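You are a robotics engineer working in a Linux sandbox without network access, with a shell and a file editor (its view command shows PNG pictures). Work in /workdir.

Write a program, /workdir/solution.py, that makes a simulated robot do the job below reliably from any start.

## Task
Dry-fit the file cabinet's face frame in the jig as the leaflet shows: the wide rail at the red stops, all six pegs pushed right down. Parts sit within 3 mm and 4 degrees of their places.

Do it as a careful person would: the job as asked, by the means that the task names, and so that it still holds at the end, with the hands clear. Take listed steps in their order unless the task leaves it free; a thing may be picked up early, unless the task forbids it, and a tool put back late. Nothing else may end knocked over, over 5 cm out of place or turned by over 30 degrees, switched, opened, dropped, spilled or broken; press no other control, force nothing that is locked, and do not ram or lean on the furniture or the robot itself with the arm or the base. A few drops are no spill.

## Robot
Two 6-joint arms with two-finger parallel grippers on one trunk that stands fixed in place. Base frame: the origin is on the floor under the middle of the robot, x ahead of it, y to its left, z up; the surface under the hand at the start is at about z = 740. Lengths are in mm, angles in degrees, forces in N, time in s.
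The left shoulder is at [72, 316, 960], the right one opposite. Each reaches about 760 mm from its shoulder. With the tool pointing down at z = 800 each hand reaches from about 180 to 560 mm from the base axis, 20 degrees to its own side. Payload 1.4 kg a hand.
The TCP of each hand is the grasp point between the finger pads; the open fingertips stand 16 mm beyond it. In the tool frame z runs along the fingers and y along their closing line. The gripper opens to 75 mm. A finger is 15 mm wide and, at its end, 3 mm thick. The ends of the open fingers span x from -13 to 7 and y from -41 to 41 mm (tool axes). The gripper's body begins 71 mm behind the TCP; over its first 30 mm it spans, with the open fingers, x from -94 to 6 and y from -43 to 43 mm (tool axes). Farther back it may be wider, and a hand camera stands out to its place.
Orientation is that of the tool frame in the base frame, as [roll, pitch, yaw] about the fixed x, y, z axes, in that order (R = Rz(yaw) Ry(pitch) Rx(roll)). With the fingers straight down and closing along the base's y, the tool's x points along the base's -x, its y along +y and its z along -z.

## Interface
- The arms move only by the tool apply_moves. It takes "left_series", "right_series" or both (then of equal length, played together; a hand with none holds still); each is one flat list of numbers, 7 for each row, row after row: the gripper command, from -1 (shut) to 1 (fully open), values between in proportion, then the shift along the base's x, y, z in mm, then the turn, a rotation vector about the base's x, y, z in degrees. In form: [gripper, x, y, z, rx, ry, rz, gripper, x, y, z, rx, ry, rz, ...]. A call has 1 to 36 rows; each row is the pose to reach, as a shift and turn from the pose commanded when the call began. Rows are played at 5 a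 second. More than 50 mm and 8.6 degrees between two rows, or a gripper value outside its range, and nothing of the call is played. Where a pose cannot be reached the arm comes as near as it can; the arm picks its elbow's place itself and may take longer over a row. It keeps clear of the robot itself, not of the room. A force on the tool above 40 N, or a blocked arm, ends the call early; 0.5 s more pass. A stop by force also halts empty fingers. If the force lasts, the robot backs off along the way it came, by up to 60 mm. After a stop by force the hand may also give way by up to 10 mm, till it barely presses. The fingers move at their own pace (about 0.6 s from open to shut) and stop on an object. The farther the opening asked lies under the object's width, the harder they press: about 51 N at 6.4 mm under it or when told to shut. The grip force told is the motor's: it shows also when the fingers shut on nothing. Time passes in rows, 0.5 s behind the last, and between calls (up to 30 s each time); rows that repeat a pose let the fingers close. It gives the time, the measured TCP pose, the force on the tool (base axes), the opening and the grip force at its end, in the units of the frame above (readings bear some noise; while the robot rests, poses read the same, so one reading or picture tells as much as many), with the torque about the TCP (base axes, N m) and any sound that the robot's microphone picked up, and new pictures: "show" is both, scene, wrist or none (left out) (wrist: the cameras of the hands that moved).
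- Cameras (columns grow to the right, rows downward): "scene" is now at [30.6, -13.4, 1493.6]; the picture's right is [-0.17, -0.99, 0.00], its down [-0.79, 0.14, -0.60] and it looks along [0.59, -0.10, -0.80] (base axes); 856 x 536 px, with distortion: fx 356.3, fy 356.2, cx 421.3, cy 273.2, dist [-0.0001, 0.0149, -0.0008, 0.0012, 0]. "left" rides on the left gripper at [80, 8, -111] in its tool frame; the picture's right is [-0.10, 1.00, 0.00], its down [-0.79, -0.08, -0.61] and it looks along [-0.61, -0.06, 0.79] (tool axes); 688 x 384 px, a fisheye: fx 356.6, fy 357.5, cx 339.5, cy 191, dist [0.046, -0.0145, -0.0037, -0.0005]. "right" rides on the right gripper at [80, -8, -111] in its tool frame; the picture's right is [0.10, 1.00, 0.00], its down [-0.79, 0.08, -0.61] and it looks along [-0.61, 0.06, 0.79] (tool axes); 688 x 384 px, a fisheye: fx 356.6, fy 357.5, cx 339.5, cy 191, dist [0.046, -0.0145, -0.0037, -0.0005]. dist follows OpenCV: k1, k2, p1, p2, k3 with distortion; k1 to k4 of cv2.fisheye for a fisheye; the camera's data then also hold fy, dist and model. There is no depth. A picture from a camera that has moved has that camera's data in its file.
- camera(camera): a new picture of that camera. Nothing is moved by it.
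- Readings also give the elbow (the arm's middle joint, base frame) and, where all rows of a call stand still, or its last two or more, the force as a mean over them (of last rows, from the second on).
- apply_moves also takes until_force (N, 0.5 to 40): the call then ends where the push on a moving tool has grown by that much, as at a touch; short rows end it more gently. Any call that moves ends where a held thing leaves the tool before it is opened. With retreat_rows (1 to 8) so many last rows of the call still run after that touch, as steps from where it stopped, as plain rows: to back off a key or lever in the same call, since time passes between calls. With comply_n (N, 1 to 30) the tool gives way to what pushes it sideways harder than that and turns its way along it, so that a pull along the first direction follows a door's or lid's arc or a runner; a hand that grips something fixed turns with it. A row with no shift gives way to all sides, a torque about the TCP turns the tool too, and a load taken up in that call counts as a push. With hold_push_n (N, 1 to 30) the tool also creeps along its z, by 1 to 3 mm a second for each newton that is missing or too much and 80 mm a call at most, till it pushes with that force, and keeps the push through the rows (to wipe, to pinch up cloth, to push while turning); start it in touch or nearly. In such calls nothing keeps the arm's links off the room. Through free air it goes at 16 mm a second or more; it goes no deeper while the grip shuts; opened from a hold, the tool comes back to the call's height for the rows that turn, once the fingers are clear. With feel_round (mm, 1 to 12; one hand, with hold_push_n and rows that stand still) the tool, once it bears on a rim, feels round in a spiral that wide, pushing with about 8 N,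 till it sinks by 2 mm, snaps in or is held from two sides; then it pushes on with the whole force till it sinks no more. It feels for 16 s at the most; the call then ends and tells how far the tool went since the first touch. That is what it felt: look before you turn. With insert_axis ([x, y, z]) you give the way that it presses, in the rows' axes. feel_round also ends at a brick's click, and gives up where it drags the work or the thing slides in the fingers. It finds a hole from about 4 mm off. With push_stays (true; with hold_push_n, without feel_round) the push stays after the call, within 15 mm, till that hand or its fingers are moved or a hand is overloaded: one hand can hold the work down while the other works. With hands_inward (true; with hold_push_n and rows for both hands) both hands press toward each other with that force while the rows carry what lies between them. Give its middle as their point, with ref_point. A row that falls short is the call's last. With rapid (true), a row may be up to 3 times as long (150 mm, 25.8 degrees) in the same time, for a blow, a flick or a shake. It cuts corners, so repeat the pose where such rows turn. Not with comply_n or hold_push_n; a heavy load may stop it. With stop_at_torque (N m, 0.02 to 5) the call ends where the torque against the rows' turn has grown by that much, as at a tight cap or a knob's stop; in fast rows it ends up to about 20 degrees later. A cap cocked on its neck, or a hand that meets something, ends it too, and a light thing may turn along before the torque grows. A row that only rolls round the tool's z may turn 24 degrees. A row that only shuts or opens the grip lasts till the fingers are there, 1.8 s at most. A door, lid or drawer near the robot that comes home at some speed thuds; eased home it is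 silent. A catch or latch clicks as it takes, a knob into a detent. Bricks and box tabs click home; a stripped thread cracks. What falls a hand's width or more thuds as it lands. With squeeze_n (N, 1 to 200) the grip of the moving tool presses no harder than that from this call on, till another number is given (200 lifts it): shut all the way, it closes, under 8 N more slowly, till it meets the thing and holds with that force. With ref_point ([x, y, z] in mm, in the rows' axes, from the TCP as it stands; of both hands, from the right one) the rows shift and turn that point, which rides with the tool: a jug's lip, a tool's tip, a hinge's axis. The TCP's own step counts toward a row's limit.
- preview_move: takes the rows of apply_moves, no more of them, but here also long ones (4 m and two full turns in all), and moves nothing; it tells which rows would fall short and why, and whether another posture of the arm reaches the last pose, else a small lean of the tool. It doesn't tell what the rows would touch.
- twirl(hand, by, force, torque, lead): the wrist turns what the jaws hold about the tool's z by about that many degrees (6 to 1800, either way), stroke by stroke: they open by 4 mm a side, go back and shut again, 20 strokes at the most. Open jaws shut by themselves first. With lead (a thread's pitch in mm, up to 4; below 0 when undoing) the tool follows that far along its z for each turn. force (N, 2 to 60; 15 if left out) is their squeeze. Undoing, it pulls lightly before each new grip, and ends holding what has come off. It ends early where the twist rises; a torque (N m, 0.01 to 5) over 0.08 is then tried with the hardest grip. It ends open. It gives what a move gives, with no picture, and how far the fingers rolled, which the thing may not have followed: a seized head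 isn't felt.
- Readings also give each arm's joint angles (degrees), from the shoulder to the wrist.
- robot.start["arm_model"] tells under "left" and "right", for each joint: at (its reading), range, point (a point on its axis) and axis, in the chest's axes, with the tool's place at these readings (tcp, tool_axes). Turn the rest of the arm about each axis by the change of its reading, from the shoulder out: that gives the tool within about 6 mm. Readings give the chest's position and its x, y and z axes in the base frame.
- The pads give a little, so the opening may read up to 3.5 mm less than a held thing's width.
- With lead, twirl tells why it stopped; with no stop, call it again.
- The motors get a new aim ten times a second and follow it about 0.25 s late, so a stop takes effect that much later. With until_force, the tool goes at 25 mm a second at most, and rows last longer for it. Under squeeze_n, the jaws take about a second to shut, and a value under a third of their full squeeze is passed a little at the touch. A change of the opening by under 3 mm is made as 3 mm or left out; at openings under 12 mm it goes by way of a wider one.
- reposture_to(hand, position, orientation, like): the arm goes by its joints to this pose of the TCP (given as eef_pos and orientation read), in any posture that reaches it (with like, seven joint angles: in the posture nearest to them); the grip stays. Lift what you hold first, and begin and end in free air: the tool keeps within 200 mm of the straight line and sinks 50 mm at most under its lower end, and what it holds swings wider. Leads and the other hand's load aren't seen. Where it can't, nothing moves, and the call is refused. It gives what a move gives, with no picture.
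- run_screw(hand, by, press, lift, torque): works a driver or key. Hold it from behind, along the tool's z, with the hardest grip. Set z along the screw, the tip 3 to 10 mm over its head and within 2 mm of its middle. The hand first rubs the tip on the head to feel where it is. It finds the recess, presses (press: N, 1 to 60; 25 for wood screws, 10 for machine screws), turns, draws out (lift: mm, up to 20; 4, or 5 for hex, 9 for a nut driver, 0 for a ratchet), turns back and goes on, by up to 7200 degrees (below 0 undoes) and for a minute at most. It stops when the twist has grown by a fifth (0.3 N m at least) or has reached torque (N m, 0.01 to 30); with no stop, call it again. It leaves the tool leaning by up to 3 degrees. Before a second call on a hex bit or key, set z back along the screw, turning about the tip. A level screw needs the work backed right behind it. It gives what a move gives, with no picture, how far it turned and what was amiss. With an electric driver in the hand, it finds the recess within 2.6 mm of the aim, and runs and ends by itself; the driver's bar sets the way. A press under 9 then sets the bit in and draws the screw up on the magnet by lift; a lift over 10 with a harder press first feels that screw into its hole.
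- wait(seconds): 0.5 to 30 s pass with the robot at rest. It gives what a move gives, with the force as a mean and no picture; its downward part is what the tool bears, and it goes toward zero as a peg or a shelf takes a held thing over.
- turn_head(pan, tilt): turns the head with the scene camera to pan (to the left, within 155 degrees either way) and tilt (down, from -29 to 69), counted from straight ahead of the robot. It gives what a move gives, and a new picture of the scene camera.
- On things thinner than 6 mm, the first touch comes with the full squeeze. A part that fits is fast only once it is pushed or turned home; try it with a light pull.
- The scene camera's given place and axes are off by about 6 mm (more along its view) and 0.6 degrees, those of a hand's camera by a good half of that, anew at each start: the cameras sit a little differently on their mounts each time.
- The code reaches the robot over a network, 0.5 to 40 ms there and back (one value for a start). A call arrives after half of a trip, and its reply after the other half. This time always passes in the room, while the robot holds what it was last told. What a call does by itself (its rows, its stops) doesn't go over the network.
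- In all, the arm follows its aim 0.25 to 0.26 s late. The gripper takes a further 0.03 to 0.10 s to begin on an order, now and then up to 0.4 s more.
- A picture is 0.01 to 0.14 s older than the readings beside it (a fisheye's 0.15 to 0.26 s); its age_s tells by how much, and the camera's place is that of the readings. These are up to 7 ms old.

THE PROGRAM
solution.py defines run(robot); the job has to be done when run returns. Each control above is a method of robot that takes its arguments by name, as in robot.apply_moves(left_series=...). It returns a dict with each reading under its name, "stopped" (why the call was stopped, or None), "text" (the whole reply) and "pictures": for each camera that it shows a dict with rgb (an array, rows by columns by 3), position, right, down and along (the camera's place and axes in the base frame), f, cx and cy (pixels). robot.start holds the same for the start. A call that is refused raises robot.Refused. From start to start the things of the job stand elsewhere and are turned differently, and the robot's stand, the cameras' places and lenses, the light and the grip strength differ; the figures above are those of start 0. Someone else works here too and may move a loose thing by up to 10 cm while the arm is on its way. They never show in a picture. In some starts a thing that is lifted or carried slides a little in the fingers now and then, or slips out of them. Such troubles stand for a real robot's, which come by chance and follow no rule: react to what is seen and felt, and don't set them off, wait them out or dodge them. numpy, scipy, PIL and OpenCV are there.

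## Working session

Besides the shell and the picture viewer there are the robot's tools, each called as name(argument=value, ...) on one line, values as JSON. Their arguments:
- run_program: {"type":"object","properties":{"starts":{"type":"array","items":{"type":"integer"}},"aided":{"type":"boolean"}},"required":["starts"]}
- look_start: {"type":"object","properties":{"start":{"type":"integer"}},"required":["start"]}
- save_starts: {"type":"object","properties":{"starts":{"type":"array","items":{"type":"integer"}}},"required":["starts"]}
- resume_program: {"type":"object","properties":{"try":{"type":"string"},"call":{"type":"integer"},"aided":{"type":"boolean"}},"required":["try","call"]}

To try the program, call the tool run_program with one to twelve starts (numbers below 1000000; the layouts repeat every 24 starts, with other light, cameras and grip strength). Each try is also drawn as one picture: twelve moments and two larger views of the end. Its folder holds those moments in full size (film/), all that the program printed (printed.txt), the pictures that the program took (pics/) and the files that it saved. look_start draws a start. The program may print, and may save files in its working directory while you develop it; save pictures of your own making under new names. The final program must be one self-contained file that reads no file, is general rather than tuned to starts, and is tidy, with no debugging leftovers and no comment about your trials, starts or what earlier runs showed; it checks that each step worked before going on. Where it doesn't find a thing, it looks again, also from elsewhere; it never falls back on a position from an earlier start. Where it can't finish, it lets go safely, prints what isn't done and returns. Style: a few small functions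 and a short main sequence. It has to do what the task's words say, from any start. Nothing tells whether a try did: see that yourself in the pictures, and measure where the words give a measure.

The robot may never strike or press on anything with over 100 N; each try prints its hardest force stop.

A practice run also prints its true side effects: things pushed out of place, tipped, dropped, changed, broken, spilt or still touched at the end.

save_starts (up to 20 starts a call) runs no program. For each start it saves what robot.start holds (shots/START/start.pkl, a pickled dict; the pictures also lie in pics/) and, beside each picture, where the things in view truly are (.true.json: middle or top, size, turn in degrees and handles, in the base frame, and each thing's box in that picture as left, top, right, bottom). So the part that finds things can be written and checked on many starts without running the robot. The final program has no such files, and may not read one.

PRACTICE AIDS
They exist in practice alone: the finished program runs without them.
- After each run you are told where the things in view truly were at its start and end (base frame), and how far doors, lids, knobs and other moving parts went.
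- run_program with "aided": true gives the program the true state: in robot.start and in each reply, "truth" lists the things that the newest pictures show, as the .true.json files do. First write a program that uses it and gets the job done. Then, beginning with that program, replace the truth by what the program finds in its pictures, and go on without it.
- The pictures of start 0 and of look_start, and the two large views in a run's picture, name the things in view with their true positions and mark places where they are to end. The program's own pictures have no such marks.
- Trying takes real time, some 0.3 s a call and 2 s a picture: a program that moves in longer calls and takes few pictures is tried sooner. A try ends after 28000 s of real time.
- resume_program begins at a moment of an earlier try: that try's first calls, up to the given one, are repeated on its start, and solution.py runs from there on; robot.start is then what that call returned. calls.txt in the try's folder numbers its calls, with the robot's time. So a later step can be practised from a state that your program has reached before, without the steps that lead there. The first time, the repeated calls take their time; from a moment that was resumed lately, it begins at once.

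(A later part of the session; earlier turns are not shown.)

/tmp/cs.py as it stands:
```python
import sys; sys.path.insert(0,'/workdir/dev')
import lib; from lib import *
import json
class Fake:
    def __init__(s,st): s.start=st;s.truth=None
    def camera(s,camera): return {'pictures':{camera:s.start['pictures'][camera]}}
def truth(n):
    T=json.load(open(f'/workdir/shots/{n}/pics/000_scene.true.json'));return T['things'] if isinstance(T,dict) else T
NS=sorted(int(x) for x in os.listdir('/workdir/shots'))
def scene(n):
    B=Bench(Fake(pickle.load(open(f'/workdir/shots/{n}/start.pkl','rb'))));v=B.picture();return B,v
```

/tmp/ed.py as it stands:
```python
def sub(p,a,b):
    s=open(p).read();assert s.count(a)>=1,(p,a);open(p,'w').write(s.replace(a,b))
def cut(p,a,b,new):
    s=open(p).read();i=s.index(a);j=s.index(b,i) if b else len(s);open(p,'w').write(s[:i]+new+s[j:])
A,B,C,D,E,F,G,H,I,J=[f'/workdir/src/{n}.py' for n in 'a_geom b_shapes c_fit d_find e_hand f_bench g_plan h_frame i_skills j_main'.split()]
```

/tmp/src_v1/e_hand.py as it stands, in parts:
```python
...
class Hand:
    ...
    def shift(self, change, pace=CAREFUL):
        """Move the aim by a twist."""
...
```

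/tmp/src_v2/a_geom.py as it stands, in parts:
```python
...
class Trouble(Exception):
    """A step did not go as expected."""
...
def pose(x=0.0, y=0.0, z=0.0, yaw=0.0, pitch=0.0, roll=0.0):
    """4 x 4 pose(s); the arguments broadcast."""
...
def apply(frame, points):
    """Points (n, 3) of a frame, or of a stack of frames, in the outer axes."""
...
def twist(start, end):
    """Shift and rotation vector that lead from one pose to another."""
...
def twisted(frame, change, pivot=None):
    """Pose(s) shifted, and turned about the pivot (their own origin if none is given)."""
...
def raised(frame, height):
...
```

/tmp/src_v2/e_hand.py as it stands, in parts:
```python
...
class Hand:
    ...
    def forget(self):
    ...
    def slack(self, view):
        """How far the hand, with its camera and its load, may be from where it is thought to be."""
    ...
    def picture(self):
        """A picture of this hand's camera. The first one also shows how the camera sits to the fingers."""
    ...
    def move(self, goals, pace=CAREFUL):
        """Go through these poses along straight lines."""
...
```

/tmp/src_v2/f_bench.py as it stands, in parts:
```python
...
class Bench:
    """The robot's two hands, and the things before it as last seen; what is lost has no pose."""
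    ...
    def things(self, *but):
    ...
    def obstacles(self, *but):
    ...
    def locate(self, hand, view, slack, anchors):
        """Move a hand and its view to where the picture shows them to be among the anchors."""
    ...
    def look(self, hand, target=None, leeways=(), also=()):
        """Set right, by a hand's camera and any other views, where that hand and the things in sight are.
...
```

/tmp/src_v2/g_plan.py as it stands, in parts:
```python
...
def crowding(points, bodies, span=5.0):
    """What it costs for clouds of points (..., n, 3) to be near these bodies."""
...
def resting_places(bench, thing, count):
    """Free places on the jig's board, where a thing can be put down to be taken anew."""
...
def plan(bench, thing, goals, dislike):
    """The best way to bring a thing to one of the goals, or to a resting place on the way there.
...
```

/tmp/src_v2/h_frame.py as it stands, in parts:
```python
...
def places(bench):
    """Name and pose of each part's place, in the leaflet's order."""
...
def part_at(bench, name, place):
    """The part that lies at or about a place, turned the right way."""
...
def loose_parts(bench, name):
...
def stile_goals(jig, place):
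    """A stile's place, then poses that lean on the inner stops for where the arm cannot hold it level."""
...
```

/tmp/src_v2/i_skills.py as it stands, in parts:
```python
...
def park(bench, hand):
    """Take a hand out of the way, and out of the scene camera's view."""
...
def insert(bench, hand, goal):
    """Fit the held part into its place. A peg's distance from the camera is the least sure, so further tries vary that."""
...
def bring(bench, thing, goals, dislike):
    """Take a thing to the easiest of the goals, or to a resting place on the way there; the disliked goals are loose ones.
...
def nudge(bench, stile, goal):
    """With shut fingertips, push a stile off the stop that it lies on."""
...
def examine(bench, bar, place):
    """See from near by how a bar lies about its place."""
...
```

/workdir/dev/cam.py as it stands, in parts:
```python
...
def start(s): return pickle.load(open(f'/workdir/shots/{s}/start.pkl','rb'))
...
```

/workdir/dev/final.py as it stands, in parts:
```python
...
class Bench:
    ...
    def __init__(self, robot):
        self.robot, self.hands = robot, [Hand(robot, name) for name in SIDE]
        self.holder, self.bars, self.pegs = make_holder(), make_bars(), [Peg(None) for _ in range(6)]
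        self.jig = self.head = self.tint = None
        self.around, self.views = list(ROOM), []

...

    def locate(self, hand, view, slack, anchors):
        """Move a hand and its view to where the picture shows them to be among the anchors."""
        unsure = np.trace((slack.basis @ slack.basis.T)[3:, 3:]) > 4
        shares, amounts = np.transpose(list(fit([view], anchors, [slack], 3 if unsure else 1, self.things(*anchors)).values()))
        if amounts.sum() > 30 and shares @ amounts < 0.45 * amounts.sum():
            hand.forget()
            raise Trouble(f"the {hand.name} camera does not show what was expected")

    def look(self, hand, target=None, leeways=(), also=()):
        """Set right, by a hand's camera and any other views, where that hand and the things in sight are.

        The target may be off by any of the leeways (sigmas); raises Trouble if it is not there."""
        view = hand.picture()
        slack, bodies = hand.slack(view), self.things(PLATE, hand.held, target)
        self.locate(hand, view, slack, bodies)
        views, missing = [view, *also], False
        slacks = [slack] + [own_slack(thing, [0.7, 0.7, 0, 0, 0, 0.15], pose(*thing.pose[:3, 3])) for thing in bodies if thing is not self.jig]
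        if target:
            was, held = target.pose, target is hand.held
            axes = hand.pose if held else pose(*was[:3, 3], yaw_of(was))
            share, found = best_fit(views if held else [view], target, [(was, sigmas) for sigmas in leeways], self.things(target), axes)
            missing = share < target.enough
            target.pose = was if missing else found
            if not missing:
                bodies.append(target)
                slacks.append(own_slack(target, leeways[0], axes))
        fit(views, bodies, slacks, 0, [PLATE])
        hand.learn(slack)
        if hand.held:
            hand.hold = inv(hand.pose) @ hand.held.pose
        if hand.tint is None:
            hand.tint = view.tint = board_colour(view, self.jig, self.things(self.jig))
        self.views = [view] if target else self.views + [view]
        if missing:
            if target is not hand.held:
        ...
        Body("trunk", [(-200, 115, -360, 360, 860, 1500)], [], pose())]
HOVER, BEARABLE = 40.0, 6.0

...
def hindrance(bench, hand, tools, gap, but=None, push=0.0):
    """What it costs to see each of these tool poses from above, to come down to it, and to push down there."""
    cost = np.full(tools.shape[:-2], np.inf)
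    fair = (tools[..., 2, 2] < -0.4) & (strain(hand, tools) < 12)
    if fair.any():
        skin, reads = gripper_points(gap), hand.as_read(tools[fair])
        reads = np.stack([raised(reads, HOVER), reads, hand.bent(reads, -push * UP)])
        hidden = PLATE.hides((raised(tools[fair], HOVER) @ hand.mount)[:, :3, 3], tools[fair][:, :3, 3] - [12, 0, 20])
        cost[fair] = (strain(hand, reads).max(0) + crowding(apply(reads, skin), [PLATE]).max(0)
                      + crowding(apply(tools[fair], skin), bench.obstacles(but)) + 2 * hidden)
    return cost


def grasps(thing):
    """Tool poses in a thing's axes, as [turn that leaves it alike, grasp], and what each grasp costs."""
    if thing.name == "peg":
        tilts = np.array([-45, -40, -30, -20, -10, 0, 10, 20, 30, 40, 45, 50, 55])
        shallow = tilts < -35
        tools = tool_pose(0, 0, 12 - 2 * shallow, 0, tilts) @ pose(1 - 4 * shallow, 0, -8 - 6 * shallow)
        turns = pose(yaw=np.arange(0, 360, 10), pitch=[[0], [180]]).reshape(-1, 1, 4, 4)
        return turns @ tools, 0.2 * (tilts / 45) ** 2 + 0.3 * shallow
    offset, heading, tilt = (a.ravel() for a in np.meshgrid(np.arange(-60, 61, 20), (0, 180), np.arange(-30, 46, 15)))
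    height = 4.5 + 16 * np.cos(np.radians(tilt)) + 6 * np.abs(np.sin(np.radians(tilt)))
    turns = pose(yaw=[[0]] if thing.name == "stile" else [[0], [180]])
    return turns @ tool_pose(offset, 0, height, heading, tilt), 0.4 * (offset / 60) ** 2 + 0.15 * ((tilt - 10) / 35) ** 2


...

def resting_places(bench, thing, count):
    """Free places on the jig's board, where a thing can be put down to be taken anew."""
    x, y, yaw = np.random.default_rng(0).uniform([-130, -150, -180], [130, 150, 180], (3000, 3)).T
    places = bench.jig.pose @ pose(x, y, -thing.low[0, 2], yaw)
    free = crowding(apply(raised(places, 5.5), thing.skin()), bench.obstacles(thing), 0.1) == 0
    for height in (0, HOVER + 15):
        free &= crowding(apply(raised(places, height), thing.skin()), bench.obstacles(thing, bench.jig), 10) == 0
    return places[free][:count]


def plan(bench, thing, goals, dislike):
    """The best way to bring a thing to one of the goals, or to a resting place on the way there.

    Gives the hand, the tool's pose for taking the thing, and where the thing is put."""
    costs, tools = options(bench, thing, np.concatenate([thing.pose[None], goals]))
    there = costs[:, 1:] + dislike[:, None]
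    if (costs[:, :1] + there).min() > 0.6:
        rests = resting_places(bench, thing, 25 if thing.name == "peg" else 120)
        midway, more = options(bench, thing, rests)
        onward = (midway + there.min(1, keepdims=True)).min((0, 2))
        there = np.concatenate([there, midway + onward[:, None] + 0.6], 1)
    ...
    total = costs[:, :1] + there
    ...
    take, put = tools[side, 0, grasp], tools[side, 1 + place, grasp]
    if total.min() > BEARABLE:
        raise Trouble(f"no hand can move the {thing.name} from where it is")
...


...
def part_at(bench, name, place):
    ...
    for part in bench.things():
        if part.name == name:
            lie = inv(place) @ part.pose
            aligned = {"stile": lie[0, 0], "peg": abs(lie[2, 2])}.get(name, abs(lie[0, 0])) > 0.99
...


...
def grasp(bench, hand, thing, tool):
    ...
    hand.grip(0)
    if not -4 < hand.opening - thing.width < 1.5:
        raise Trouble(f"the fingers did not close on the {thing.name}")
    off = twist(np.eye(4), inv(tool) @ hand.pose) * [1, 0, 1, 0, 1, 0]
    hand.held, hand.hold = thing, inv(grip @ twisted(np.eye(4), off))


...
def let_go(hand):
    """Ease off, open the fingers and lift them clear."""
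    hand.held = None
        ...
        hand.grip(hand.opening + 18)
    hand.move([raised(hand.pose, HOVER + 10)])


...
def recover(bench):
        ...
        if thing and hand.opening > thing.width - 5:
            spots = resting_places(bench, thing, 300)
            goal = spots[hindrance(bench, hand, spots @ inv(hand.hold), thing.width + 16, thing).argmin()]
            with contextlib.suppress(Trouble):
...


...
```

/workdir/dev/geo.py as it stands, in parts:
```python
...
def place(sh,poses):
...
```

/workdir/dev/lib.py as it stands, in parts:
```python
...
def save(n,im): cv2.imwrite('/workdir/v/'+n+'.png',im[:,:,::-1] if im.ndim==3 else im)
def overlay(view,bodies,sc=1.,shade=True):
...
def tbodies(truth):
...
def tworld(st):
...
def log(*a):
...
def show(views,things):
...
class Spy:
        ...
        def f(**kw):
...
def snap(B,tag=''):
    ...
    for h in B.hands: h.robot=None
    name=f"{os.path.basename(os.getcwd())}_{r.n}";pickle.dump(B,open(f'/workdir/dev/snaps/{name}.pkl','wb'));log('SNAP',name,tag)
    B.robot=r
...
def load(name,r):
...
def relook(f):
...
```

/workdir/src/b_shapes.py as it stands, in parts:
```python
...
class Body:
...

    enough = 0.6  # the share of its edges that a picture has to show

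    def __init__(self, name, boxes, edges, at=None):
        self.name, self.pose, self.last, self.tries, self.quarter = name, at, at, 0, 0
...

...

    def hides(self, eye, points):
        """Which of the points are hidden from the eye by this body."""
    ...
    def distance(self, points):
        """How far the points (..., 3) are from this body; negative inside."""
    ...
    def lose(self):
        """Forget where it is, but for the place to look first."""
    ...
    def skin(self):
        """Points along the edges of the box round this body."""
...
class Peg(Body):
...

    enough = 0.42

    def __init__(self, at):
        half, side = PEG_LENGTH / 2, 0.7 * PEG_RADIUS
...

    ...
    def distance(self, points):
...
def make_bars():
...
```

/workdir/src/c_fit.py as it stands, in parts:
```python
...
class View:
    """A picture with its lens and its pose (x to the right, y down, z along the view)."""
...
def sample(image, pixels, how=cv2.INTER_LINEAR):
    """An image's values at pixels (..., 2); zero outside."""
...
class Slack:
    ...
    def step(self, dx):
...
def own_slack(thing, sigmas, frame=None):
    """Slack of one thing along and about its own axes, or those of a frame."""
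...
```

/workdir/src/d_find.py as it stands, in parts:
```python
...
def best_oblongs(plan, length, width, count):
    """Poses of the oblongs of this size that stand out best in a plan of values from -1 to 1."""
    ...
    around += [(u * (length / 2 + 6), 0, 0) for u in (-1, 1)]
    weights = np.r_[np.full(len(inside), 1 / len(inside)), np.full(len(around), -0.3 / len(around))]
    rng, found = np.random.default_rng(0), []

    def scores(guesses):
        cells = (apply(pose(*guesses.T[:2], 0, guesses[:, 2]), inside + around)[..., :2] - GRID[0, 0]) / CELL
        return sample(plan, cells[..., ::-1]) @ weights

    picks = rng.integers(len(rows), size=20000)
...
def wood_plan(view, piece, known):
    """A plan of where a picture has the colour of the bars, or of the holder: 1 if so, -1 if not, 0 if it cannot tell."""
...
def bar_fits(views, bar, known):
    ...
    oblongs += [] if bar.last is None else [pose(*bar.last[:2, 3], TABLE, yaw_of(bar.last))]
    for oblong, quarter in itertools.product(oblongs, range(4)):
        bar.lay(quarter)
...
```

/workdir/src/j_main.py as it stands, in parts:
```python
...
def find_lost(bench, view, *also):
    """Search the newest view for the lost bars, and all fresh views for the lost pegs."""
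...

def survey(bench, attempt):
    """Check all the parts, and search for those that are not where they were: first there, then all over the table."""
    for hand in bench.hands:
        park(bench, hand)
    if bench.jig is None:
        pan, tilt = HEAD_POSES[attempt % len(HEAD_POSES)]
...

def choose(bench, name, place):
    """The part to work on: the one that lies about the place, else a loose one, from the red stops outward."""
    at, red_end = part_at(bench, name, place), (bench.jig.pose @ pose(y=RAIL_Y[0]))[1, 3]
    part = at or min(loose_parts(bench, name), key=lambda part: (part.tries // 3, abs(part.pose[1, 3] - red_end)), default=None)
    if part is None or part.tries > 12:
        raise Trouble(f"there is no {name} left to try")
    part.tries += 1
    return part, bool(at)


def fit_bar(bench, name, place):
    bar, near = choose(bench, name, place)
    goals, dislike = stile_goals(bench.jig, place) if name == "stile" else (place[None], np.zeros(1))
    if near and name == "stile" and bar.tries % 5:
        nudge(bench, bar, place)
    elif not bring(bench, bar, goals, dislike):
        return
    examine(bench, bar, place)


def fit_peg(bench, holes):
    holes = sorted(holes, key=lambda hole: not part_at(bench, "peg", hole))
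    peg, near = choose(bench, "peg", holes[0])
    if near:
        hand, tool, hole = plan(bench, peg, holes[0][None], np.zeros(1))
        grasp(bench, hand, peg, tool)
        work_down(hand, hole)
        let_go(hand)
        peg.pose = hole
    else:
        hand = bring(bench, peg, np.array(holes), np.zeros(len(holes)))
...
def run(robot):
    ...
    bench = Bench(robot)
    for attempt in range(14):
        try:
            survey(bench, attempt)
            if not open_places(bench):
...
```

```bash
cd /workdir; cat > /tmp/t3.py <<'E'
exec(open('/tmp/cs.py').read())
L=[];lib.log=lambda *a:L.append(a)
def pic(f):
    p=json.load(open(f[:-4]+'.json'));p['rgb']=cv2.imread(f)[:,:,::-1].copy();return p
def first(d):
    n=int(d.split('start')[1]);st=pickle.load(open(f'/workdir/shots/{n%24}/start.pkl','rb'));B=Bench(Fake(st))
    fs=sorted(glob.glob(d+'/pics/*scene.png'));st['pictures']['scene']=pic(fs[2]);hs=B.hands;B.hands=[];v=B.picture();B.hands=hs;return n,B,v,fs
if __name__=='__main__':
  for d in sys.argv[1:]:
    n,B,v,fs=first(d)
    J,H=tworld(n);T=[b for b in tbodies(truth(n%24)) if b.name!='peg'];shift=B.jig.pose@inv(J.pose)
    for b in T+[H]: b.pose=shift@b.pose
    L.clear();find_lost(B,v)
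    err=[min([norm(x.pose[:3,3]-b.pose[:3,3]) for b in T+[H] if b.name==x.name],default=-1) for x in B.things(PLATE,B.jig)]
    mg=[a[2]-max([r[2] for r in a[6] if (r[0],r[1])!=(a[1][:4],a[3])],default=0) for a in L if a[0]=='find_bar']
    print(n,f'min merit {min(a[2] for a in L if a[0]=="find_bar"):.2f} margin {min(mg):.2f}',np.round(err,1),[b.quarter for b in B.bars],flush=True)
    if d.endswith('021_start6'):
        B.bars[0].pose,B.bars[1].pose,B.bars[2].pose,B.bars[3].pose=[p for _,p in places(B)[:4]];B.bars[4].pose=None
        v2=View(pic(d+'/pics/236_scene.png'));v2.pose,v2.tint=v.pose,v.tint;v3=View(pic(d+'/pics/218_scene.png'));v3.pose,v3.tint=v.pose,v.tint
        for w in v2,v3: B.bars[4].pose=None;L.clear();find_lost(B,w);print(L)
E
export OMP_NUM_THREADS=1 OPENBLAS_NUM_THREADS=1; (python /tmp/t3.py runs/021* > /tmp/o0 2>&1 & python /tmp/t3.py runs/020* runs/019* > /tmp/o1 2>&1; wait); cat /tmp/o0 /tmp/o1 | cut -c1-400
```

```text
1 min merit 0.81 margin 0.09 [1.8 0.3 1.2 0.9 1.4 1.4] [0, 0, 0, 0, 0]
12 min merit 0.80 margin 0.05 [1.7 0.6 0.6 0.5 1.3 1.1] [0, 0, 0, 0, 0]
17 min merit 0.84 margin 0.13 [0.4 0.4 1.  1.1 1.3 1.1] [0, 0, 0, 0, 0]
19 min merit 0.87 margin 0.18 [1.7 0.3 0.6 0.2 0.4 0.1] [0, 0, 0, 0, 0]
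23 min merit 0.87 margin 0.18 [1.8 0.6 0.6 0.7 0.8 0.4] [0, 0, 0, 0, 0]
4 min merit 0.81 margin 0.14 [2.7 1.1 1.  0.8 1.1 0.7] [0, 0, 0, 0, 0]
6 min merit 0.87 margin 0.15 [3.1 0.5 0.8 1.6 0.4 1. ] [0, 0, 0, 0, 0]
[('find_bar', 'narrow rail', np.float64(0.857186203662555), 2, array([ 461.33, -367.62,  740.  ,    0.  ,    0.  ,   -9.73]), 'rivals', [('narr', 0, 0.72), ('narr', 2, 0.86)])]
[('find_bar', 'narrow rail', np.float64(0.6703293840487853), 0, array([ 395.97, -533.02,  740.  ,    0.  ,    0.  ,   -3.56]), 'rivals', [('narr', 0, 0.67)])]
7 min merit 0.80 margin 0.07 [1.3 0.5 1.4 1.6 2.4 1.7] [0, 0, 0, 0, 0]
13 min merit 0.81 margin 0.04 [2.7 1.  0.8 1.5 0.6 0.3] [0, 0, 0, 0, 0]
16 min merit 0.80 margin 0.14 [2.  0.6 0.3 0.2 1.5 1.1] [0, 0, 0, 0, 0]
3 min merit 0.80 margin 0.05 [ 2.9  0.9  0.9  2.2  1.2 14.8] [0, 0, 0, 0, 0]
5 min merit 0.80 margin 0.17 [2.4 0.5 1.  1.2 0.9] [0, 0, 0, 0, 3]
0 min merit 0.81 margin 0.16 [1.  0.7 0.3 0.1 1.9 1.7] [0, 0, 0, 0, 0]
2 min merit 0.80 margin 0.10 [3.2 0.5 0.4 1.7 0.4 0.5] [0, 0, 0, 0, 0]
```

```bash
cd /workdir; cat > /tmp/t4.py <<'E'
__name__='x';exec(open('/tmp/t3.py').read())
ims=[]
for d in sys.argv[1:]:
    n,B,v,fs=first(d);L.clear()
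    lib.best_fit0=getattr(lib,'best_fit0',lib.best_fit)
    def bf(views,bar,g,o,frame=None):
        r=lib.best_fit0(views,bar,g,o,frame)
        if bar.name=='narrow rail' and bar.quarter==0 and g: print(twist(np.eye(4),g[0][0]).round(1),len(g),round(r[0],2),r[1] is not None and twist(np.eye(4),r[1]).round(1))
        return r
    lib.best_fit=bf
    find_lost(B,v)
    print([t['centre'] for t in truth(n%24) if 'narrow' in t['name']],B.jig.pose[:2,3]-tworld(n)[0].pose[:2,3])
    w=wood_plan(v,B.bars[3],B.things(*B.bars))[::-1,::-1]
    ims.append(np.hstack([overlay(v,B.things(),2.5)[450:1000,1150:1900],cv2.resize(np.uint8(w[100:,300:]*127+128),(700,550))[...,None].repeat(3,2)]))
save('a',np.vstack(ims))
E
python /tmp/t4.py runs/020_start3 runs/020_start5
```

```text
[ 516.2 -373.1  740.     0.     0.     0.2] 1 0.62 [ 510.  -371.8  740.     0.     0.     0.1]
[557.2 277.8 740.    0.    0.    2.4] 1 0.67 [551.  278.  740.    0.    0.    2.5]
[ 436.7 -558.4  740.     0.     0.    -2.6] 1 0.91 [ 436.2 -556.4  740.     0.     0.    -2.5]
[ 394.8 -445.4  740.     0.     0.    -3. ] 1 0.81 [ 383.9 -441.9  740.     0.     0.    -3.2]
[428.3 351.9 740.    0.    0.   -0.5] 1 0.6 [426.  355.1 740.    0.    0.   -1.2]
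[[369.0, -425.0, 749.0], [436.0, -540.0, 749.0]] [ -0.37 -15.31]
[ 437.4 -403.9  740.     0.     0.    -1.5] 1 0.64 [ 429.8 -402.2  740.     0.     0.    -1.6]
[454.2 242.7 740.    0.    0.    3.3] 1 0.58 [448.8 242.1 740.    0.    0.    3.3]
[ 415.6 -588.1  740.     0.     0.    -5.6] 1 0.89 [ 414.  -586.1  740.     0.     0.    -5.5]
[ 398.  -475.2  740.     0.     0.    -2.7] 1 0.65 [ 394.8 -471.8  740.     0.     0.    -2.5]
[460.9 331.8 740.    0.    0.   -2.6] 1 0.48 [453.8 325.1 740.    0.    0.   -2.3]
[[370.0, -468.0, 749.0], [413.0, -584.0, 749.0]] [ 0.54 -2.44]
```

View /workdir/v/a.png

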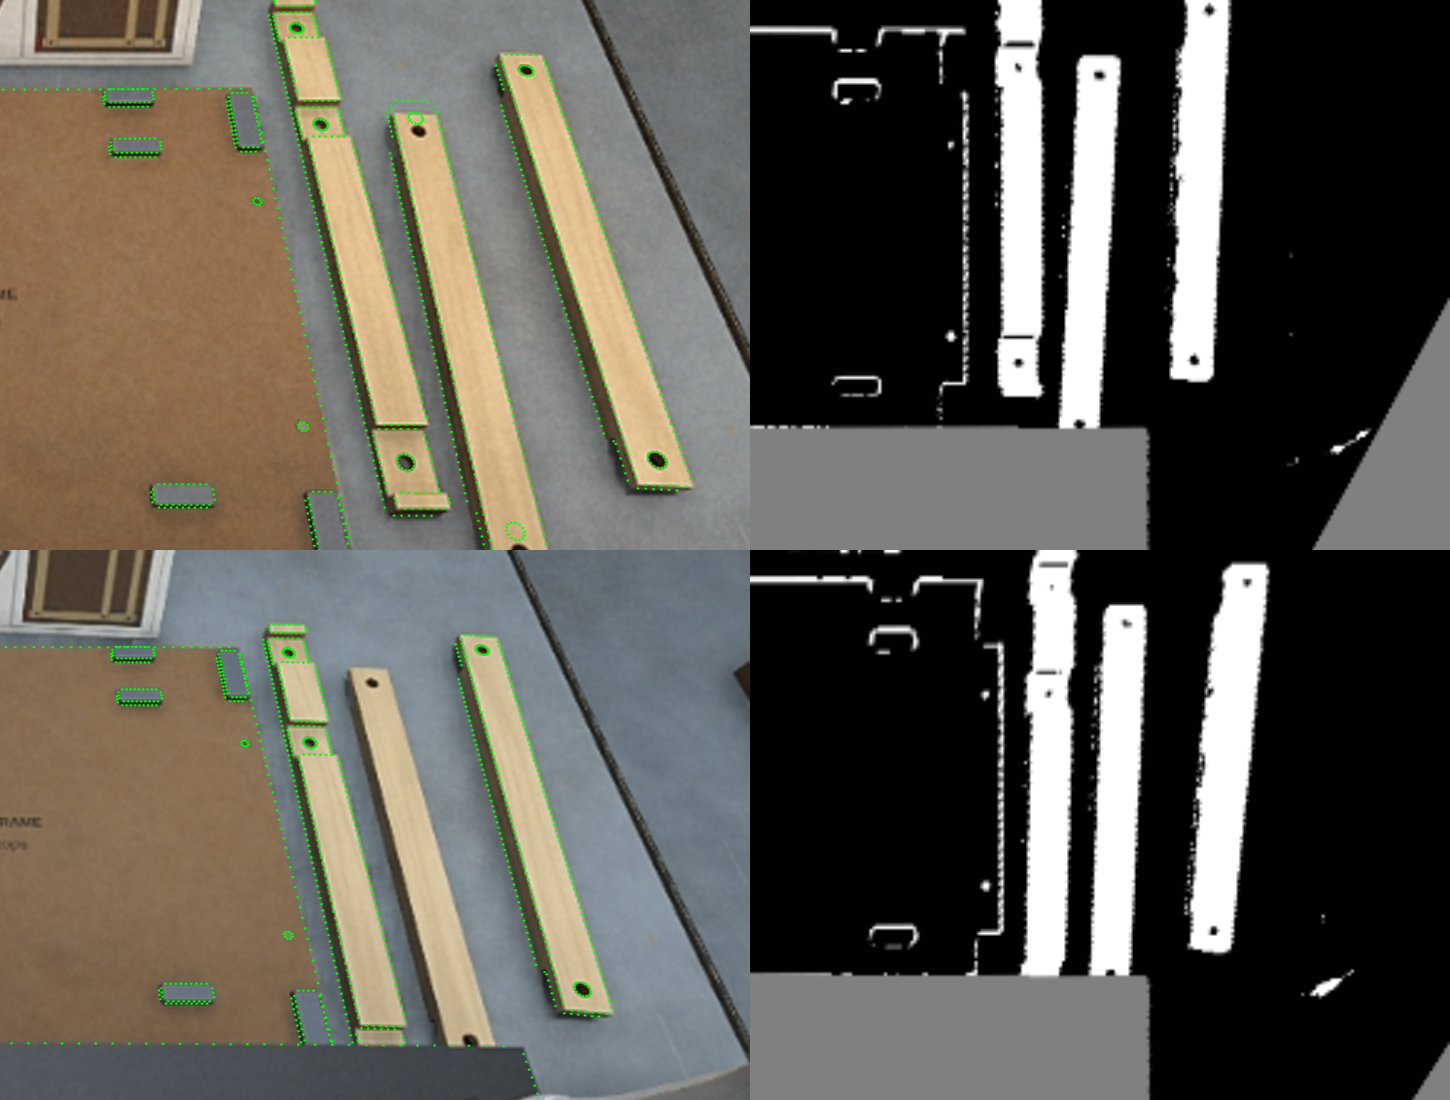

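```bash
cd /workdir; cat > /tmp/t5.py <<'E'
__name__='x';exec(open('/tmp/t3.py').read())
n,B,v,fs=first('runs/020_start5')
w=wood_plan(v,B.bars[3],B.things())
for o in best_oblongs(w,400,38,5): print(twist(np.eye(4),o))
for x in range(150,620,15):
    y=-472-(x-370)*np.tan(np.radians(2.6));print(x,sample(w,((np.array([[x,y+d] for d in(-25,-9.5,0,9.5,25)])-GRID[0,0])/CELL)[:,::-1]).round(1),end=' | ') if x<230 or x>540 else 0
E
python /tmp/t5.py
```

```text
[ 434.11 -400.74  740.      0.      0.     -1.49]
[450.79 240.78 740.     0.     0.     3.35]
[ 412.46 -583.53  740.      0.      0.     -5.57]
[ 394.99 -471.55  740.      0.      0.     -2.68]
[457.44 329.14 740.     0.     0.    -2.56]
150 [0. 0. 0. 0. 0.] | 165 [0. 0. 0. 0. 0.] | 180 [0. 0. 0. 0. 0.] | 195 [-1.   1.   1.   1.  -0.9] | 210 [-1.  1.  1.  1. -1.] | 225 [-1.  1.  1.  1. -1.] | 555 [-1.   1.   0.6  1.   0.6] | 570 [-1.  1.  1.  1. -1.] | 585 [-1. -1. -1. -1. -1.] | 600 [-1. -1. -1. -1. -1.] | 615 [-1. -1. -1. -1. -1.] | 
```

```bash
cd /workdir; cat > /tmp/e3.py <<'E'
exec(open('/tmp/ed.py').read())
sub(D,'''    weights = np.r_[np.full(len(inside), 1 / len(inside)), np.full(len(around), -0.3 / len(around))]
''','')
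sub(D,'''        return sample(plan, cells[..., ::-1]) @ weights
''','''        within, beside = np.split(sample(plan, cells[..., ::-1]), [len(inside)], 1)
        return np.minimum(within, 2 * within).mean(1) - 0.6 * np.maximum(beside, 0).mean(1)
''')
# --- locating with restarts
cut(F,'    def locate(','    def look(','''    def locate(self, hand, view, slack, anchors):
        """Move a hand and its view to where the picture shows them to be among the anchors."""
        unsure = np.trace((slack.basis @ slack.basis.T)[3:, 3:]) > 4
        best, found = -1, slack.x
        for start in np.random.default_rng(0).normal(size=(8, 6)) * np.linspace(0, 1, 8)[:, None]:
            slack.step(start - slack.x)
            shares, amounts = np.transpose(list(fit([view], anchors, [slack], 3 if unsure else 1, self.things(*anchors)).values()))
            share = (shares @ amounts + 10) / (amounts.sum() + 10)
            if share > best + 0.03:
                best, found = share, slack.x
            if best > 0.7:
                break
        slack.step(found - slack.x)
        log("  anchors", best, amounts.sum(), "restarted" * bool(start.any()))
        if best < 0.55:
            show([view], self.things(PLATE))
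            hand.forget()
            raise Trouble(f"the {hand.name} camera does not show what was expected")

''')
sub(F,'''            missing = share < target.enough
            target.pose = was if missing else found
            if not missing:
                bodies.append(target)
                slacks.append(own_slack(target, leeways[0], axes))
''','''            if share > (0.42 if held or target.name == "peg" else 0.66):
                target.pose = found
                bodies.append(target)
                slacks.append(own_slack(target, leeways[0], axes))
            else:
                target.pose, missing = was, not PLATE.hides(view.pose[:3, 3], was[None, :3, 3])[0]
''')
sub(B,'''    enough = 0.6  # the share of its edges that a picture has to show

''','')
sub(B,'''    enough = 0.42

''','')
sub(G,'2 * hidden','0.5 * hidden')
E
python /tmp/e3.py; export OMP_NUM_THREADS=1 OPENBLAS_NUM_THREADS=1; (python /tmp/t3.py runs/021* > /tmp/o0 2>&1 & python /tmp/t3.py runs/020* runs/019* > /tmp/o1 2>&1; wait); cat /tmp/o0 /tmp/o1 | grep -v find_bar | cut -c1-400
grep -h "anchors" runs/02[01]*/log.txt | grep -v "^ *$" | python -c "
import sys,numpy as np
a=np.array([[float(x) for x in l.split()[1:3]] for l in sys.stdin]);print(len(a),np.percentile(a[:,0],[0,1,2,5,10,25,50]),np.percentile(a[:,1],[0,1,2,5,10,50]))"; grep -H anchors runs/02[01]*/log.txt | awk '$3<0.66' | grep -v -E "start(17|19)/" | cut -c6-60
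```

```text
1 min merit 0.81 margin 0.09 [1.8 0.3 1.1 0.8 1.4 1.5] [0, 0, 0, 0, 0]
12 min merit 0.80 margin 0.05 [1.6 0.6 0.5 0.5 1.2 1.1] [0, 0, 0, 0, 0]
17 min merit 0.84 margin 0.13 [0.5 0.4 1.  1.1 1.3 1.1] [0, 0, 0, 0, 0]
19 min merit 0.88 margin 0.19 [1.7 0.3 0.5 0.2 0.4 0.1] [0, 0, 0, 0, 0]
23 min merit 0.87 margin 0.18 [1.8 0.6 0.6 0.7 0.8 0.4] [0, 0, 0, 0, 0]
4 min merit 0.81 margin 0.14 [3.  1.1 1.  0.9 1.1 0.7] [0, 0, 0, 0, 0]
6 min merit 0.86 margin 0.15 [3.1 0.6 0.8 1.5 0.3 0.9] [0, 0, 0, 0, 0]
7 min merit 0.79 margin 0.07 [1.3 0.5 1.4 1.5 2.4 1.7] [0, 0, 0, 0, 0]
13 min merit 0.81 margin 0.05 [2.7 1.  0.8 1.5 0.7 0.4] [0, 0, 0, 0, 0]
16 min merit 0.82 margin 0.19 [2.  0.6 0.3 0.3 1.5 1.2] [0, 0, 0, 0, 0]
3 min merit 0.80 margin 0.16 [2.9 0.9 0.9 2.1 0.7 1.2] [0, 0, 0, 0, 0]
5 min merit 0.80 margin 0.17 [2.4 0.5 1.  1.2 0.3 0.9] [0, 0, 0, 0, 0]
0 min merit 0.81 margin 0.16 [0.9 0.7 0.3 0.1 1.9 1.7] [0, 0, 0, 0, 0]
2 min merit 0.80 margin 0.12 [3.3 0.5 0.4 1.7 0.4 0.5] [0, 0, 0, 0, 0]
531 [0.    0.469 0.592 0.67  0.72  0.78  0.84 ] [  0.     50.643  60.654  83.9   126.52  208.52 ]
020_start13/log.txt: anchors 0.0 0.0
020_start16/log.txt: anchors 0.49 213.21
020_start3/log.txt: anchors 0.65 250.36
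020_start3/log.txt: anchors 0.65 167.29
020_start3/log.txt: anchors 0.61 176.82
020_start5/log.txt: anchors 0.58 180.11
020_start5/log.txt: anchors 0.62 203.63
020_start5/log.txt: anchors 0.62 172.54
020_start5/log.txt: anchors 0.46 50.55
020_start5/log.txt: anchors 0.58 51.24
020_start5/log.txt: anchors 0.6 53.44
021_start12/log.txt: anchors 0.0 0.0
021_start12/log.txt: anchors 0.65 181.06
021_start12/log.txt: anchors 0.64 189.28
021_start23/log.txt: anchors 0.65 188.55
021_start4/log.txt: anchors 0.0 0.0
```

```bash
cd /workdir; for p in "020_start16 0.49" "020_start5 0.46" "020_start5 0.58" "020_start13 0.0" "021_start4 0.0"; do set -- $p; grep -v -E "^(l|r) [0-9]+ lag|^route" runs/$1/log.txt | grep -m1 -B2 -A3 "anchors $2 " | cut -c1-170; echo; done
```

```text
TODO 6 call 264
plan peg [512.54 408.06 766.11] 0.22 0 place 1 6 0.01 0.22 to [300.75 132.04 772.5 ] tool [0. -0. -1.] [0. -0. -1.]
 anchors 0.49 213.21
 target 0.83 [-0.32 -0.46 0.02 0. 0. 0. ]
look left [1.43 2.98 -0.49 -1.77 -0.81 -1.8 ] jig 0.00/5 holder 0.81/107 peg 0.96/17 peg 1.00/26 peg 0.92/18 peg 0.96/17 peg 0.69/24 peg* 0.83/16
 pic 32

 pic 73
easiest 0 0.8
 anchors 0.46 50.55
look left [-1.93 0.66 -2.9 1.27 -3.21 2.45] holder 0.46/33 peg 0.91/17
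 pic 74
easiest 0 0.46

easiest 1 0.33
nudge [-17.44 -18.61] [1. -0. 0.] 18.77 -30 50 5 0.0
 anchors 0.58 180.11
look right [0.2 -1.04 3.24 -1.76 -1.79 -0.8 ] jig 0.71/57 stile 0.67/81 narrow 0.77/16 narrow 0.24/27
 pic 43
nudged [1.95 1.03 3.4 0.48 -0.86 -0.17]

 pic 11
gripped [-0.26 -0.06 -0.3 -0.12 -0.01 0.03] 37.8
 anchors 0.0 0.0
 target 0.88 [0.1 3.86 -0.08 0.65 -0.01 0.33]
look left [2.11 6.31 -12.38 0.38 3.38 0.74] jig 0.82/127 holder 0.95/41 stile 0.93/103 wide r 0.75/11 narrow 0.82/47 narrow 0.82/44 peg 1.00/5 peg 1.00/5 peg 1.00/10 peg 
 pic 12

TODO 1 call 392
plan peg [314.83 634.43 760. ] 2.15 0 place 1 1 0.0 2.15 to [355.7 160.2 772.5] tool [-0. 0. -1.] [-0. -0. -1.]
 anchors 0.0 0.0
 target 1.0 [-1.31 1.95 0.13 0. 0. 0. ]
look left [-0.33 -10.16 -3.28 -1.32 -0.67 -2.35] peg* 1.00/29
 pic 45
```

```bash
cd /workdir; cat > /tmp/t6.py <<'E'
import sys; sys.path.insert(0,'/workdir/dev')
import lib; from lib import *
L=[];lib.log=lambda *a:L.append(a);lib.show=lambda *a:None
for d in sys.argv[1:]:
    old=[l for l in open(d+'/log.txt')];n=r=0
    for f in sorted(glob.glob(d+'/look*.pkl')):
        B,hand,target,lee,also,T=relook(f);L.clear();k=int(f[-7:-4]);tr=''
        try: B.look(hand,target,lee,also)
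        except Trouble as e: tr=str(e)
        a=L[0];n+=1;r+=bool(a[3])
        i=old.index(f' pic {k}\n') if f' pic {k}\n' in old else None
        try: o=np.array(old[i-1].split('[')[1].split(']')[0].split(),float)
        except Exception: o=np.zeros(6)
        df=twist(hand.read,hand.pose)-o
        if tr or a[1]<0.62 or norm(df[:3])>2.5: print(f[5:],f'{a[1]:.2f}/{a[2]:.0f}',df.round(1),tr,flush=True)
    print(d,n,'restarts',r)
E
export OMP_NUM_THREADS=1 OPENBLAS_NUM_THREADS=1; (python /tmp/t6.py runs/021_start{1,4,6,7,12,23} > /tmp/o0 2>&1 & python /tmp/t6.py runs/020* > /tmp/o1 2>&1; wait); cat /tmp/o0 /tmp/o1 | cut -c1-200
cat > /tmp/t7.py <<'E'
import sys; sys.path.insert(0,'/workdir/dev')
import lib; from lib import *
L=[];lib.log=lambda *a:L.append(a);lib.show=lambda *a:None
rng=np.random.default_rng(1)
for d in sys.argv[1:]:
  for f in sorted(glob.glob(d+'/look*.pkl'))[:2]:
    res=[]
    for k in range(5):
        B,hand,target,lee,also,T=relook(f);L.clear()
        if 'start17' in d or 'start19' in d:
            J,H=tworld(int(d.split('start')[1]));sh=B.jig.pose@inv(J.pose);B.bars=[b for b in tbodies(json.load(open(f"shots/{d.split('start')[1]}/pics/000_scene.true.json"))) if b.name!='peg'] if 0 else [b for b in B.bars if b.name=='stile']
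        if k: hand.error=hand.error+rng.normal(size=24)*DOUBT*.6
        try: B.look(hand,target,lee,also);res.append((L[0][1],hand.pose))
        except Trouble as e: res.append((0,hand.pose))
    ref=max(res,key=lambda r:r[0])[1]
    print(f[5:],[f'{s:.2f}:{norm(p[:3,3]-ref[:3,3]):.0f}' for s,p in res],flush=True)
E
```

```text
021_start1/look012.pkl 0.94/89 [-2.4 -0.4 -1.5 -0.1  0.1 -0. ] 
runs/021_start1 10 restarts 0
runs/021_start4 42 restarts 1
runs/021_start6 24 restarts 0
runs/021_start7 47 restarts 0
runs/021_start12 46 restarts 2
runs/021_start23 45 restarts 3
runs/020_start13 46 restarts 2
020_start16/look032.pkl 0.60/212 [-0. -0.  0. -0. -0. -0.] 
runs/020_start16 52 restarts 1
runs/020_start3 69 restarts 4
020_start5/look043.pkl 0.61/180 [ 0. -0. -0.  0.  0.  0.] 
runs/020_start5 77 restarts 7
```

```bash
cd /workdir; export OMP_NUM_THREADS=1 OPENBLAS_NUM_THREADS=1; (python /tmp/t7.py runs/021_start{17,19,1,4,6,7} > /tmp/o0 2>&1 & python /tmp/t7.py runs/020* runs/021_start{12,23} > /tmp/o1 2>&1; wait); cat /tmp/o0 /tmp/o1 | cut -c1-200
```

```text
021_start17/look002.pkl ['0.92:1', '0.92:1', '0.92:0', '0.92:0', '0.92:0']
021_start17/look003.pkl ['0.88:0', '0.88:0', '0.88:0', '0.88:0', '0.88:0']
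021_start19/look002.pkl ['0.88:0', '0.88:0', '0.89:0', '0.89:0', '0.89:0']
021_start19/look003.pkl ['0.87:0', '0.87:0', '0.87:0', '0.87:0', '0.88:0']
021_start1/look002.pkl ['0.95:0', '0.95:0', '0.95:0', '0.95:0', '0.95:0']
021_start1/look003.pkl ['0.91:0', '0.91:0', '0.91:0', '0.91:0', '0.91:0']
021_start4/look002.pkl ['0.93:0', '0.93:0', '0.93:0', '0.93:0', '0.93:0']
021_start4/look003.pkl ['0.89:0', '0.89:0', '0.89:0', '0.89:0', '0.89:0']
021_start6/look002.pkl ['0.94:0', '0.94:0', '0.94:0', '0.94:0', '0.94:0']
021_start6/look003.pkl ['0.90:0', '0.90:0', '0.90:0', '0.90:0', '0.90:0']
021_start7/look002.pkl ['0.90:0', '0.90:0', '0.90:0', '0.90:0', '0.90:0']
021_start7/look003.pkl ['0.91:0', '0.91:0', '0.91:0', '0.91:0', '0.91:0']
020_start13/look002.pkl ['0.89:0', '0.89:0', '0.88:0', '0.88:0', '0.88:0']
020_start13/look003.pkl ['0.91:0', '0.91:0', '0.91:0', '0.91:0', '0.91:0']
020_start16/look002.pkl ['0.91:0', '0.91:0', '0.91:0', '0.91:0', '0.91:0']
020_start16/look003.pkl ['0.85:0', '0.86:0', '0.86:0', '0.86:0', '0.86:0']
020_start3/look002.pkl ['0.92:0', '0.92:0', '0.92:0', '0.92:0', '0.92:0']
020_start3/look003.pkl ['0.83:0', '0.83:0', '0.83:0', '0.83:0', '0.83:0']
020_start5/look002.pkl ['0.96:0', '0.96:0', '0.96:0', '0.96:0', '0.96:0']
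020_start5/look003.pkl ['0.85:0', '0.85:0', '0.84:0', '0.85:0', '0.85:0']
021_start12/look002.pkl ['0.90:0', '0.90:0', '0.90:0', '0.90:0', '0.90:0']
021_start12/look003.pkl ['0.89:0', '0.89:0', '0.89:0', '0.89:0', '0.89:0']
021_start23/look002.pkl ['0.93:0', '0.93:0', '0.93:0', '0.93:0', '0.93:0']
021_start23/look003.pkl ['0.84:0', '0.84:0', '0.84:0', '0.84:0', '0.84:0']
```

```bash
cd /workdir; cat > /tmp/e4.py <<'E'
exec(open('/tmp/ed.py').read())
sub(F,'if best < 0.55:','if best < 0.5:')
sub(D,'itertools.product(oblongs, range(4))','itertools.product(oblongs, range(1 if bar.last is None else 4))')
sub(G,'tools[..., 2, 2] < -0.4','tools[..., 2, 2] < -0.1')
sub(G,'''    height = 4.5 + 16 * np.cos(np.radians(tilt)) + 6 * np.abs(np.sin(np.radians(tilt)))
    turns = pose(yaw=[[0]] if thing.name == "stile" else [[0], [180]])
''','''    tips = thing.high[:, 2].max() - (10.5 if thing.quarter else 14.5)
    height = tips + 16 * np.cos(np.radians(tilt)) + 6 * np.abs(np.sin(np.radians(tilt)))
    turns = pose(yaw=[[0]] if thing.name == "stile" or thing.quarter % 2 else [[0], [180]])
''')
cut(G,'def resting_places','def plan(','''def resting_places(bench, thing, count):
    """Free places where a thing can be put down to be taken anew: on the jig's board, a rail across the stiles."""
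    x, y, yaw = np.random.default_rng(0).uniform([-130, -150, -180], [130, 150, 180], (3000, 3)).T
    places, beneath = pose(x, y, -thing.low[:, 2].min(), yaw), [bench.jig]
    if "rail" in thing.name:
        places, beneath = pose(0, 50 + 0.6 * y[:40], THICK, 180 * (yaw[:40] > 0)), beneath + bench.bars[:2]
    places = bench.jig.pose @ places
    free = crowding(apply(raised(places, 5.5), thing.skin()), bench.obstacles(thing), 0.1) == 0
    for height in (0, HOVER + 15):
        free &= crowding(apply(raised(places, height), thing.skin()), bench.obstacles(thing, *beneath), 10) == 0
    return places[free][:count]


''')
sub(H,'''        if part.name == name:
''','''        if part.name == name and not part.quarter:
''')
s=open(H).read()+'''

def tipping_goals(bench, bar):
    """Poses in which a bar stands on one long edge, so that it falls a quarter turn nearer to the right way up."""
    margin, sign = (a.ravel() for a in np.meshgrid([5, 9, 13], {1: [-1], 2: [-1, 1], 3: [1]}[bar.quarter]))
    roll = max(45, np.degrees(np.arctan2(bar.width, bar.high[:, 2].max()))) + margin
    edge = sign * bar.width / 2
    goals = resting_places(bench, bar, 40)[:, None] @ pose(0, -edge, 2, roll=sign * roll) @ pose(y=edge)
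    return goals.reshape(-1, 4, 4), np.tile(20 / margin ** 2, len(goals))
'''
open(H,'w').write(s)
sub(I,'''    hand.move([raised(hand.pose, HOVER + 10)])
''','''    out = UP - hand.pose[2, 1] * hand.pose[:3, 1]
    clear = pose(*25 * out / norm(out)) @ hand.pose
    hand.move([clear, raised(clear, HOVER - 15)])
''')
sub(I,'"""Ease off, open the fingers and lift them clear."""','"""Ease off, open the fingers, draw them out and lift them clear."""')
sub(I,'''    if not -4 < hand.opening - thing.width < 1.5:
''','''    if not -4 < hand.opening - thing.width < 1.5:
        thing.lose()
''')
sub(I,'''            spots = resting_places(bench, thing, 300)
            goal =''','''            spots = np.concatenate([resting_places(bench, thing, 300), [thing.last]])
            goal =''')
sub(I,'''    hand.held, hand.hold = thing, inv(grip @ twisted(np.eye(4), off))
''','''    hand.held, hand.hold, thing.last = thing, inv(grip @ twisted(np.eye(4), off)), thing.pose
''')
sub(J,'def survey(bench, attempt):','def survey(bench):')
sub(J,'''    for hand in bench.hands:
        park(bench, hand)
    if bench.jig is None:''','''    attempt = next(bench.surveys)
    for hand in bench.hands:
        park(bench, hand)
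    if bench.jig is None:''')
sub(F,'self.around, self.views = list(ROOM), []','self.around, self.views, self.surveys = list(ROOM), [], itertools.count()')
sub(J,'''    for attempt in range(14):
        try:
            survey(bench, attempt)''','''    for _ in range(20):
        try:
            survey(bench)''')
cut(J,'def choose(','def fit_peg','''def choose(bench, name, place):
    """The part to work on: the one about the place, else a loose one: first from the jig, then from the red stops outward."""
    at, red_end = part_at(bench, name, place), (bench.jig.pose @ pose(y=RAIL_Y[0]))[1, 3]

    def rank(part):
        off_jig = bench.jig.distance(apply(part.pose, part.skin())).min() > 2 and abs(part.pose[1, 3] - bench.jig.pose[1, 3]) > 270
        return part.tries // 4 * (name == "peg"), off_jig, abs(part.pose[1, 3] - red_end)

    part = at or min(loose_parts(bench, name), key=rank, default=None)
    if part is None or part.tries > 15:
        raise Trouble(f"there is no {name} left to try")
    part.tries += 1
    return part, bool(at)


def fit_bar(bench, name, place):
    bar, near = choose(bench, name, place)
    goals, dislike = stile_goals(bench.jig, place) if name == "stile" else (place[None], np.zeros(1))
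    if bar.quarter:
        if bring(bench, bar, *tipping_goals(bench, bar)):
            bar.lose()
            survey(bench)
    elif near and name == "stile" and bar.tries % 5:
        nudge(bench, bar, place)
        examine(bench, bar, place)
    elif bring(bench, bar, goals, dislike):
        examine(bench, bar, place)


''')
sub(G,'''    if total.min() > BEARABLE:''','''    if total.min() > BEARABLE + thing.tries:''')
sub(G,'HOVER, BEARABLE = 40.0, 6.0','HOVER, BEARABLE = 40.0, 5.0')
E
python /tmp/e4.py; cat > /tmp/t8.py <<'E'
import sys; sys.path.insert(0,'/workdir/dev')
import lib; from lib import *
L=[];lib.log=lambda *a:L.append(a);lib.show=lambda *a:None
for d in sys.argv[1:]:
  for i in (0,1,2,3,4):
    out=[]
    for q in (2,1,3):
        B,*_=relook(sorted(glob.glob(d+'/look*.pkl'))[6]);old=B.bars;B.bars=make_bars()
        for a,b in zip(B.bars,old): a.pose=b.pose
        B.bars[:2]=sorted(B.bars[:2],key=lambda b:-b.pose[1,3]);B.bars[3:]=sorted(B.bars[3:],key=lambda b:-b.pose[1,3])
        for b in B.things(): b.quarter=0;b.tries=0
        P=places(B)
        for k in range(i): B.bars[k].pose=P[k][1]
        b=B.bars[i];b.lay(q);L.clear();t=time.time()
        try: plan(B,b,*tipping_goals(B,b))
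        except Trouble: pass
        a=L[-1];out.append(f'q{q} {a[3]:.1f} h{a[4]} {"rest" if a[6]>=a[7] else "tip%d"%(a[6]%3)} {a[8]:.1f}+{a[9]:.1f} {time.time()-t:.0f}s')
    print(d[5:],B.jig.pose[:2,3].round(),b.name[:4],' | '.join(out),flush=True)
E
export OMP_NUM_THREADS=1 OPENBLAS_NUM_THREADS=1; (python /tmp/t8.py runs/021_start{1,4} > /tmp/o0 2>&1 & python /tmp/t8.py runs/021_start{6,23} > /tmp/o1 2>&1; wait); cat /tmp/o0 /tmp/o1 | cut -c1-200
```

```text
021_start1 [432.  72.] stil q2 11.8 h0 tip0 0.0+11.8 4s | q1 0.1 h0 tip2 0.0+0.1 1s | q3 0.1 h0 tip2 0.0+0.1 1s
021_start1 [432.  72.] stil q2 11.8 h1 tip0 0.1+11.8 4s | q1 0.2 h1 tip2 0.0+0.1 1s | q3 0.3 h1 tip2 0.1+0.2 1s
021_start1 [432.  72.] wide q2 0.8 h0 tip0 0.0+0.8 3s | q1 0.1 h0 tip2 0.0+0.1 0s | q3 0.2 h0 tip2 0.0+0.1 0s
021_start1 [432.  72.] narr q2 0.2 h1 tip2 0.0+0.2 3s | q1 0.8 h1 rest 0.0+0.8 1s | q3 0.1 h1 tip2 0.0+0.1 0s
021_start1 [432.  72.] narr q2 0.2 h1 tip2 0.0+0.2 2s | q1 0.8 h1 rest 0.0+0.8 1s | q3 0.1 h1 tip2 0.0+0.1 0s
021_start4 [482.  66.] stil q2 11.8 h0 tip0 0.0+11.8 4s | q1 0.1 h0 tip2 0.0+0.1 1s | q3 0.1 h0 tip2 0.0+0.1 1s
021_start4 [482.  66.] stil q2 11.8 h1 tip0 0.0+11.8 4s | q1 0.2 h1 tip2 0.0+0.1 1s | q3 0.2 h1 tip2 0.0+0.1 1s
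021_start4 [482.  66.] wide q2 0.8 h0 tip0 0.0+0.8 3s | q1 0.1 h0 tip2 0.0+0.1 0s | q3 0.2 h0 tip2 0.0+0.2 0s
021_start4 [482.  66.] narr q2 0.2 h1 tip2 0.0+0.2 2s | q1 0.9 h1 rest 0.1+0.8 0s | q3 0.1 h1 tip2 0.0+0.1 0s
021_start4 [482.  66.] narr q2 0.2 h1 tip2 0.0+0.2 2s | q1 0.9 h1 rest 0.1+0.8 0s | q3 0.1 h1 tip2 0.0+0.1 0s
021_start6 [382.  12.] stil q2 568.6 h0 rest 556.0+12.7 4s | q1 141.2 h1 rest 140.3+0.9 2s | q3 140.6 h1 tip2 140.3+0.3 2s
021_start6 [382.  12.] stil q2 11.8 h1 tip0 0.0+11.8 4s | q1 0.1 h1 tip2 0.0+0.1 1s | q3 0.1 h1 tip2 0.0+0.1 1s
021_start6 [382.  12.] wide q2 0.8 h0 tip0 0.0+0.8 3s | q1 0.1 h0 tip2 0.0+0.1 0s | q3 0.3 h0 tip2 0.1+0.2 0s
021_start6 [382.  12.] narr q2 0.2 h1 tip2 0.0+0.2 2s | q1 0.7 h1 rest 0.0+0.7 1s | q3 0.1 h1 tip2 0.0+0.1 0s
021_start6 [382.  12.] narr q2 0.2 h1 tip2 0.0+0.2 2s | q1 0.7 h1 rest 0.0+0.7 1s | q3 0.1 h1 tip2 0.0+0.1 0s
021_start23 [381. -87.] stil q2 11.8 h0 tip0 0.0+11.8 4s | q1 0.1 h0 tip2 0.0+0.1 1s | q3 0.1 h0 tip2 0.0+0.1 1s
021_start23 [381. -87.] stil q2 11.8 h1 tip0 0.0+11.8 4s | q1 0.1 h1 tip2 0.0+0.1 1s | q3 0.1 h1 tip2 0.0+0.1 1s
021_start23 [381. -87.] wide q2 0.8 h0 tip0 0.0+0.8 3s | q1 0.1 h0 tip2 0.0+0.1 0s | q3 0.7 h0 tip2 0.1+0.6 1s
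021_start23 [381. -87.] narr q2 0.2 h1 tip2 0.0+0.2 2s | q1 0.3 h1 tip2 0.1+0.2 0s | q3 0.1 h1 tip2 0.0+0.1 0s
021_start23 [381. -87.] narr q2 0.2 h1 tip2 0.1+0.2 2s | q1 0.3 h1 tip2 0.1+0.2 0s | q3 0.1 h1 tip2 0.0+0.1 0s
```

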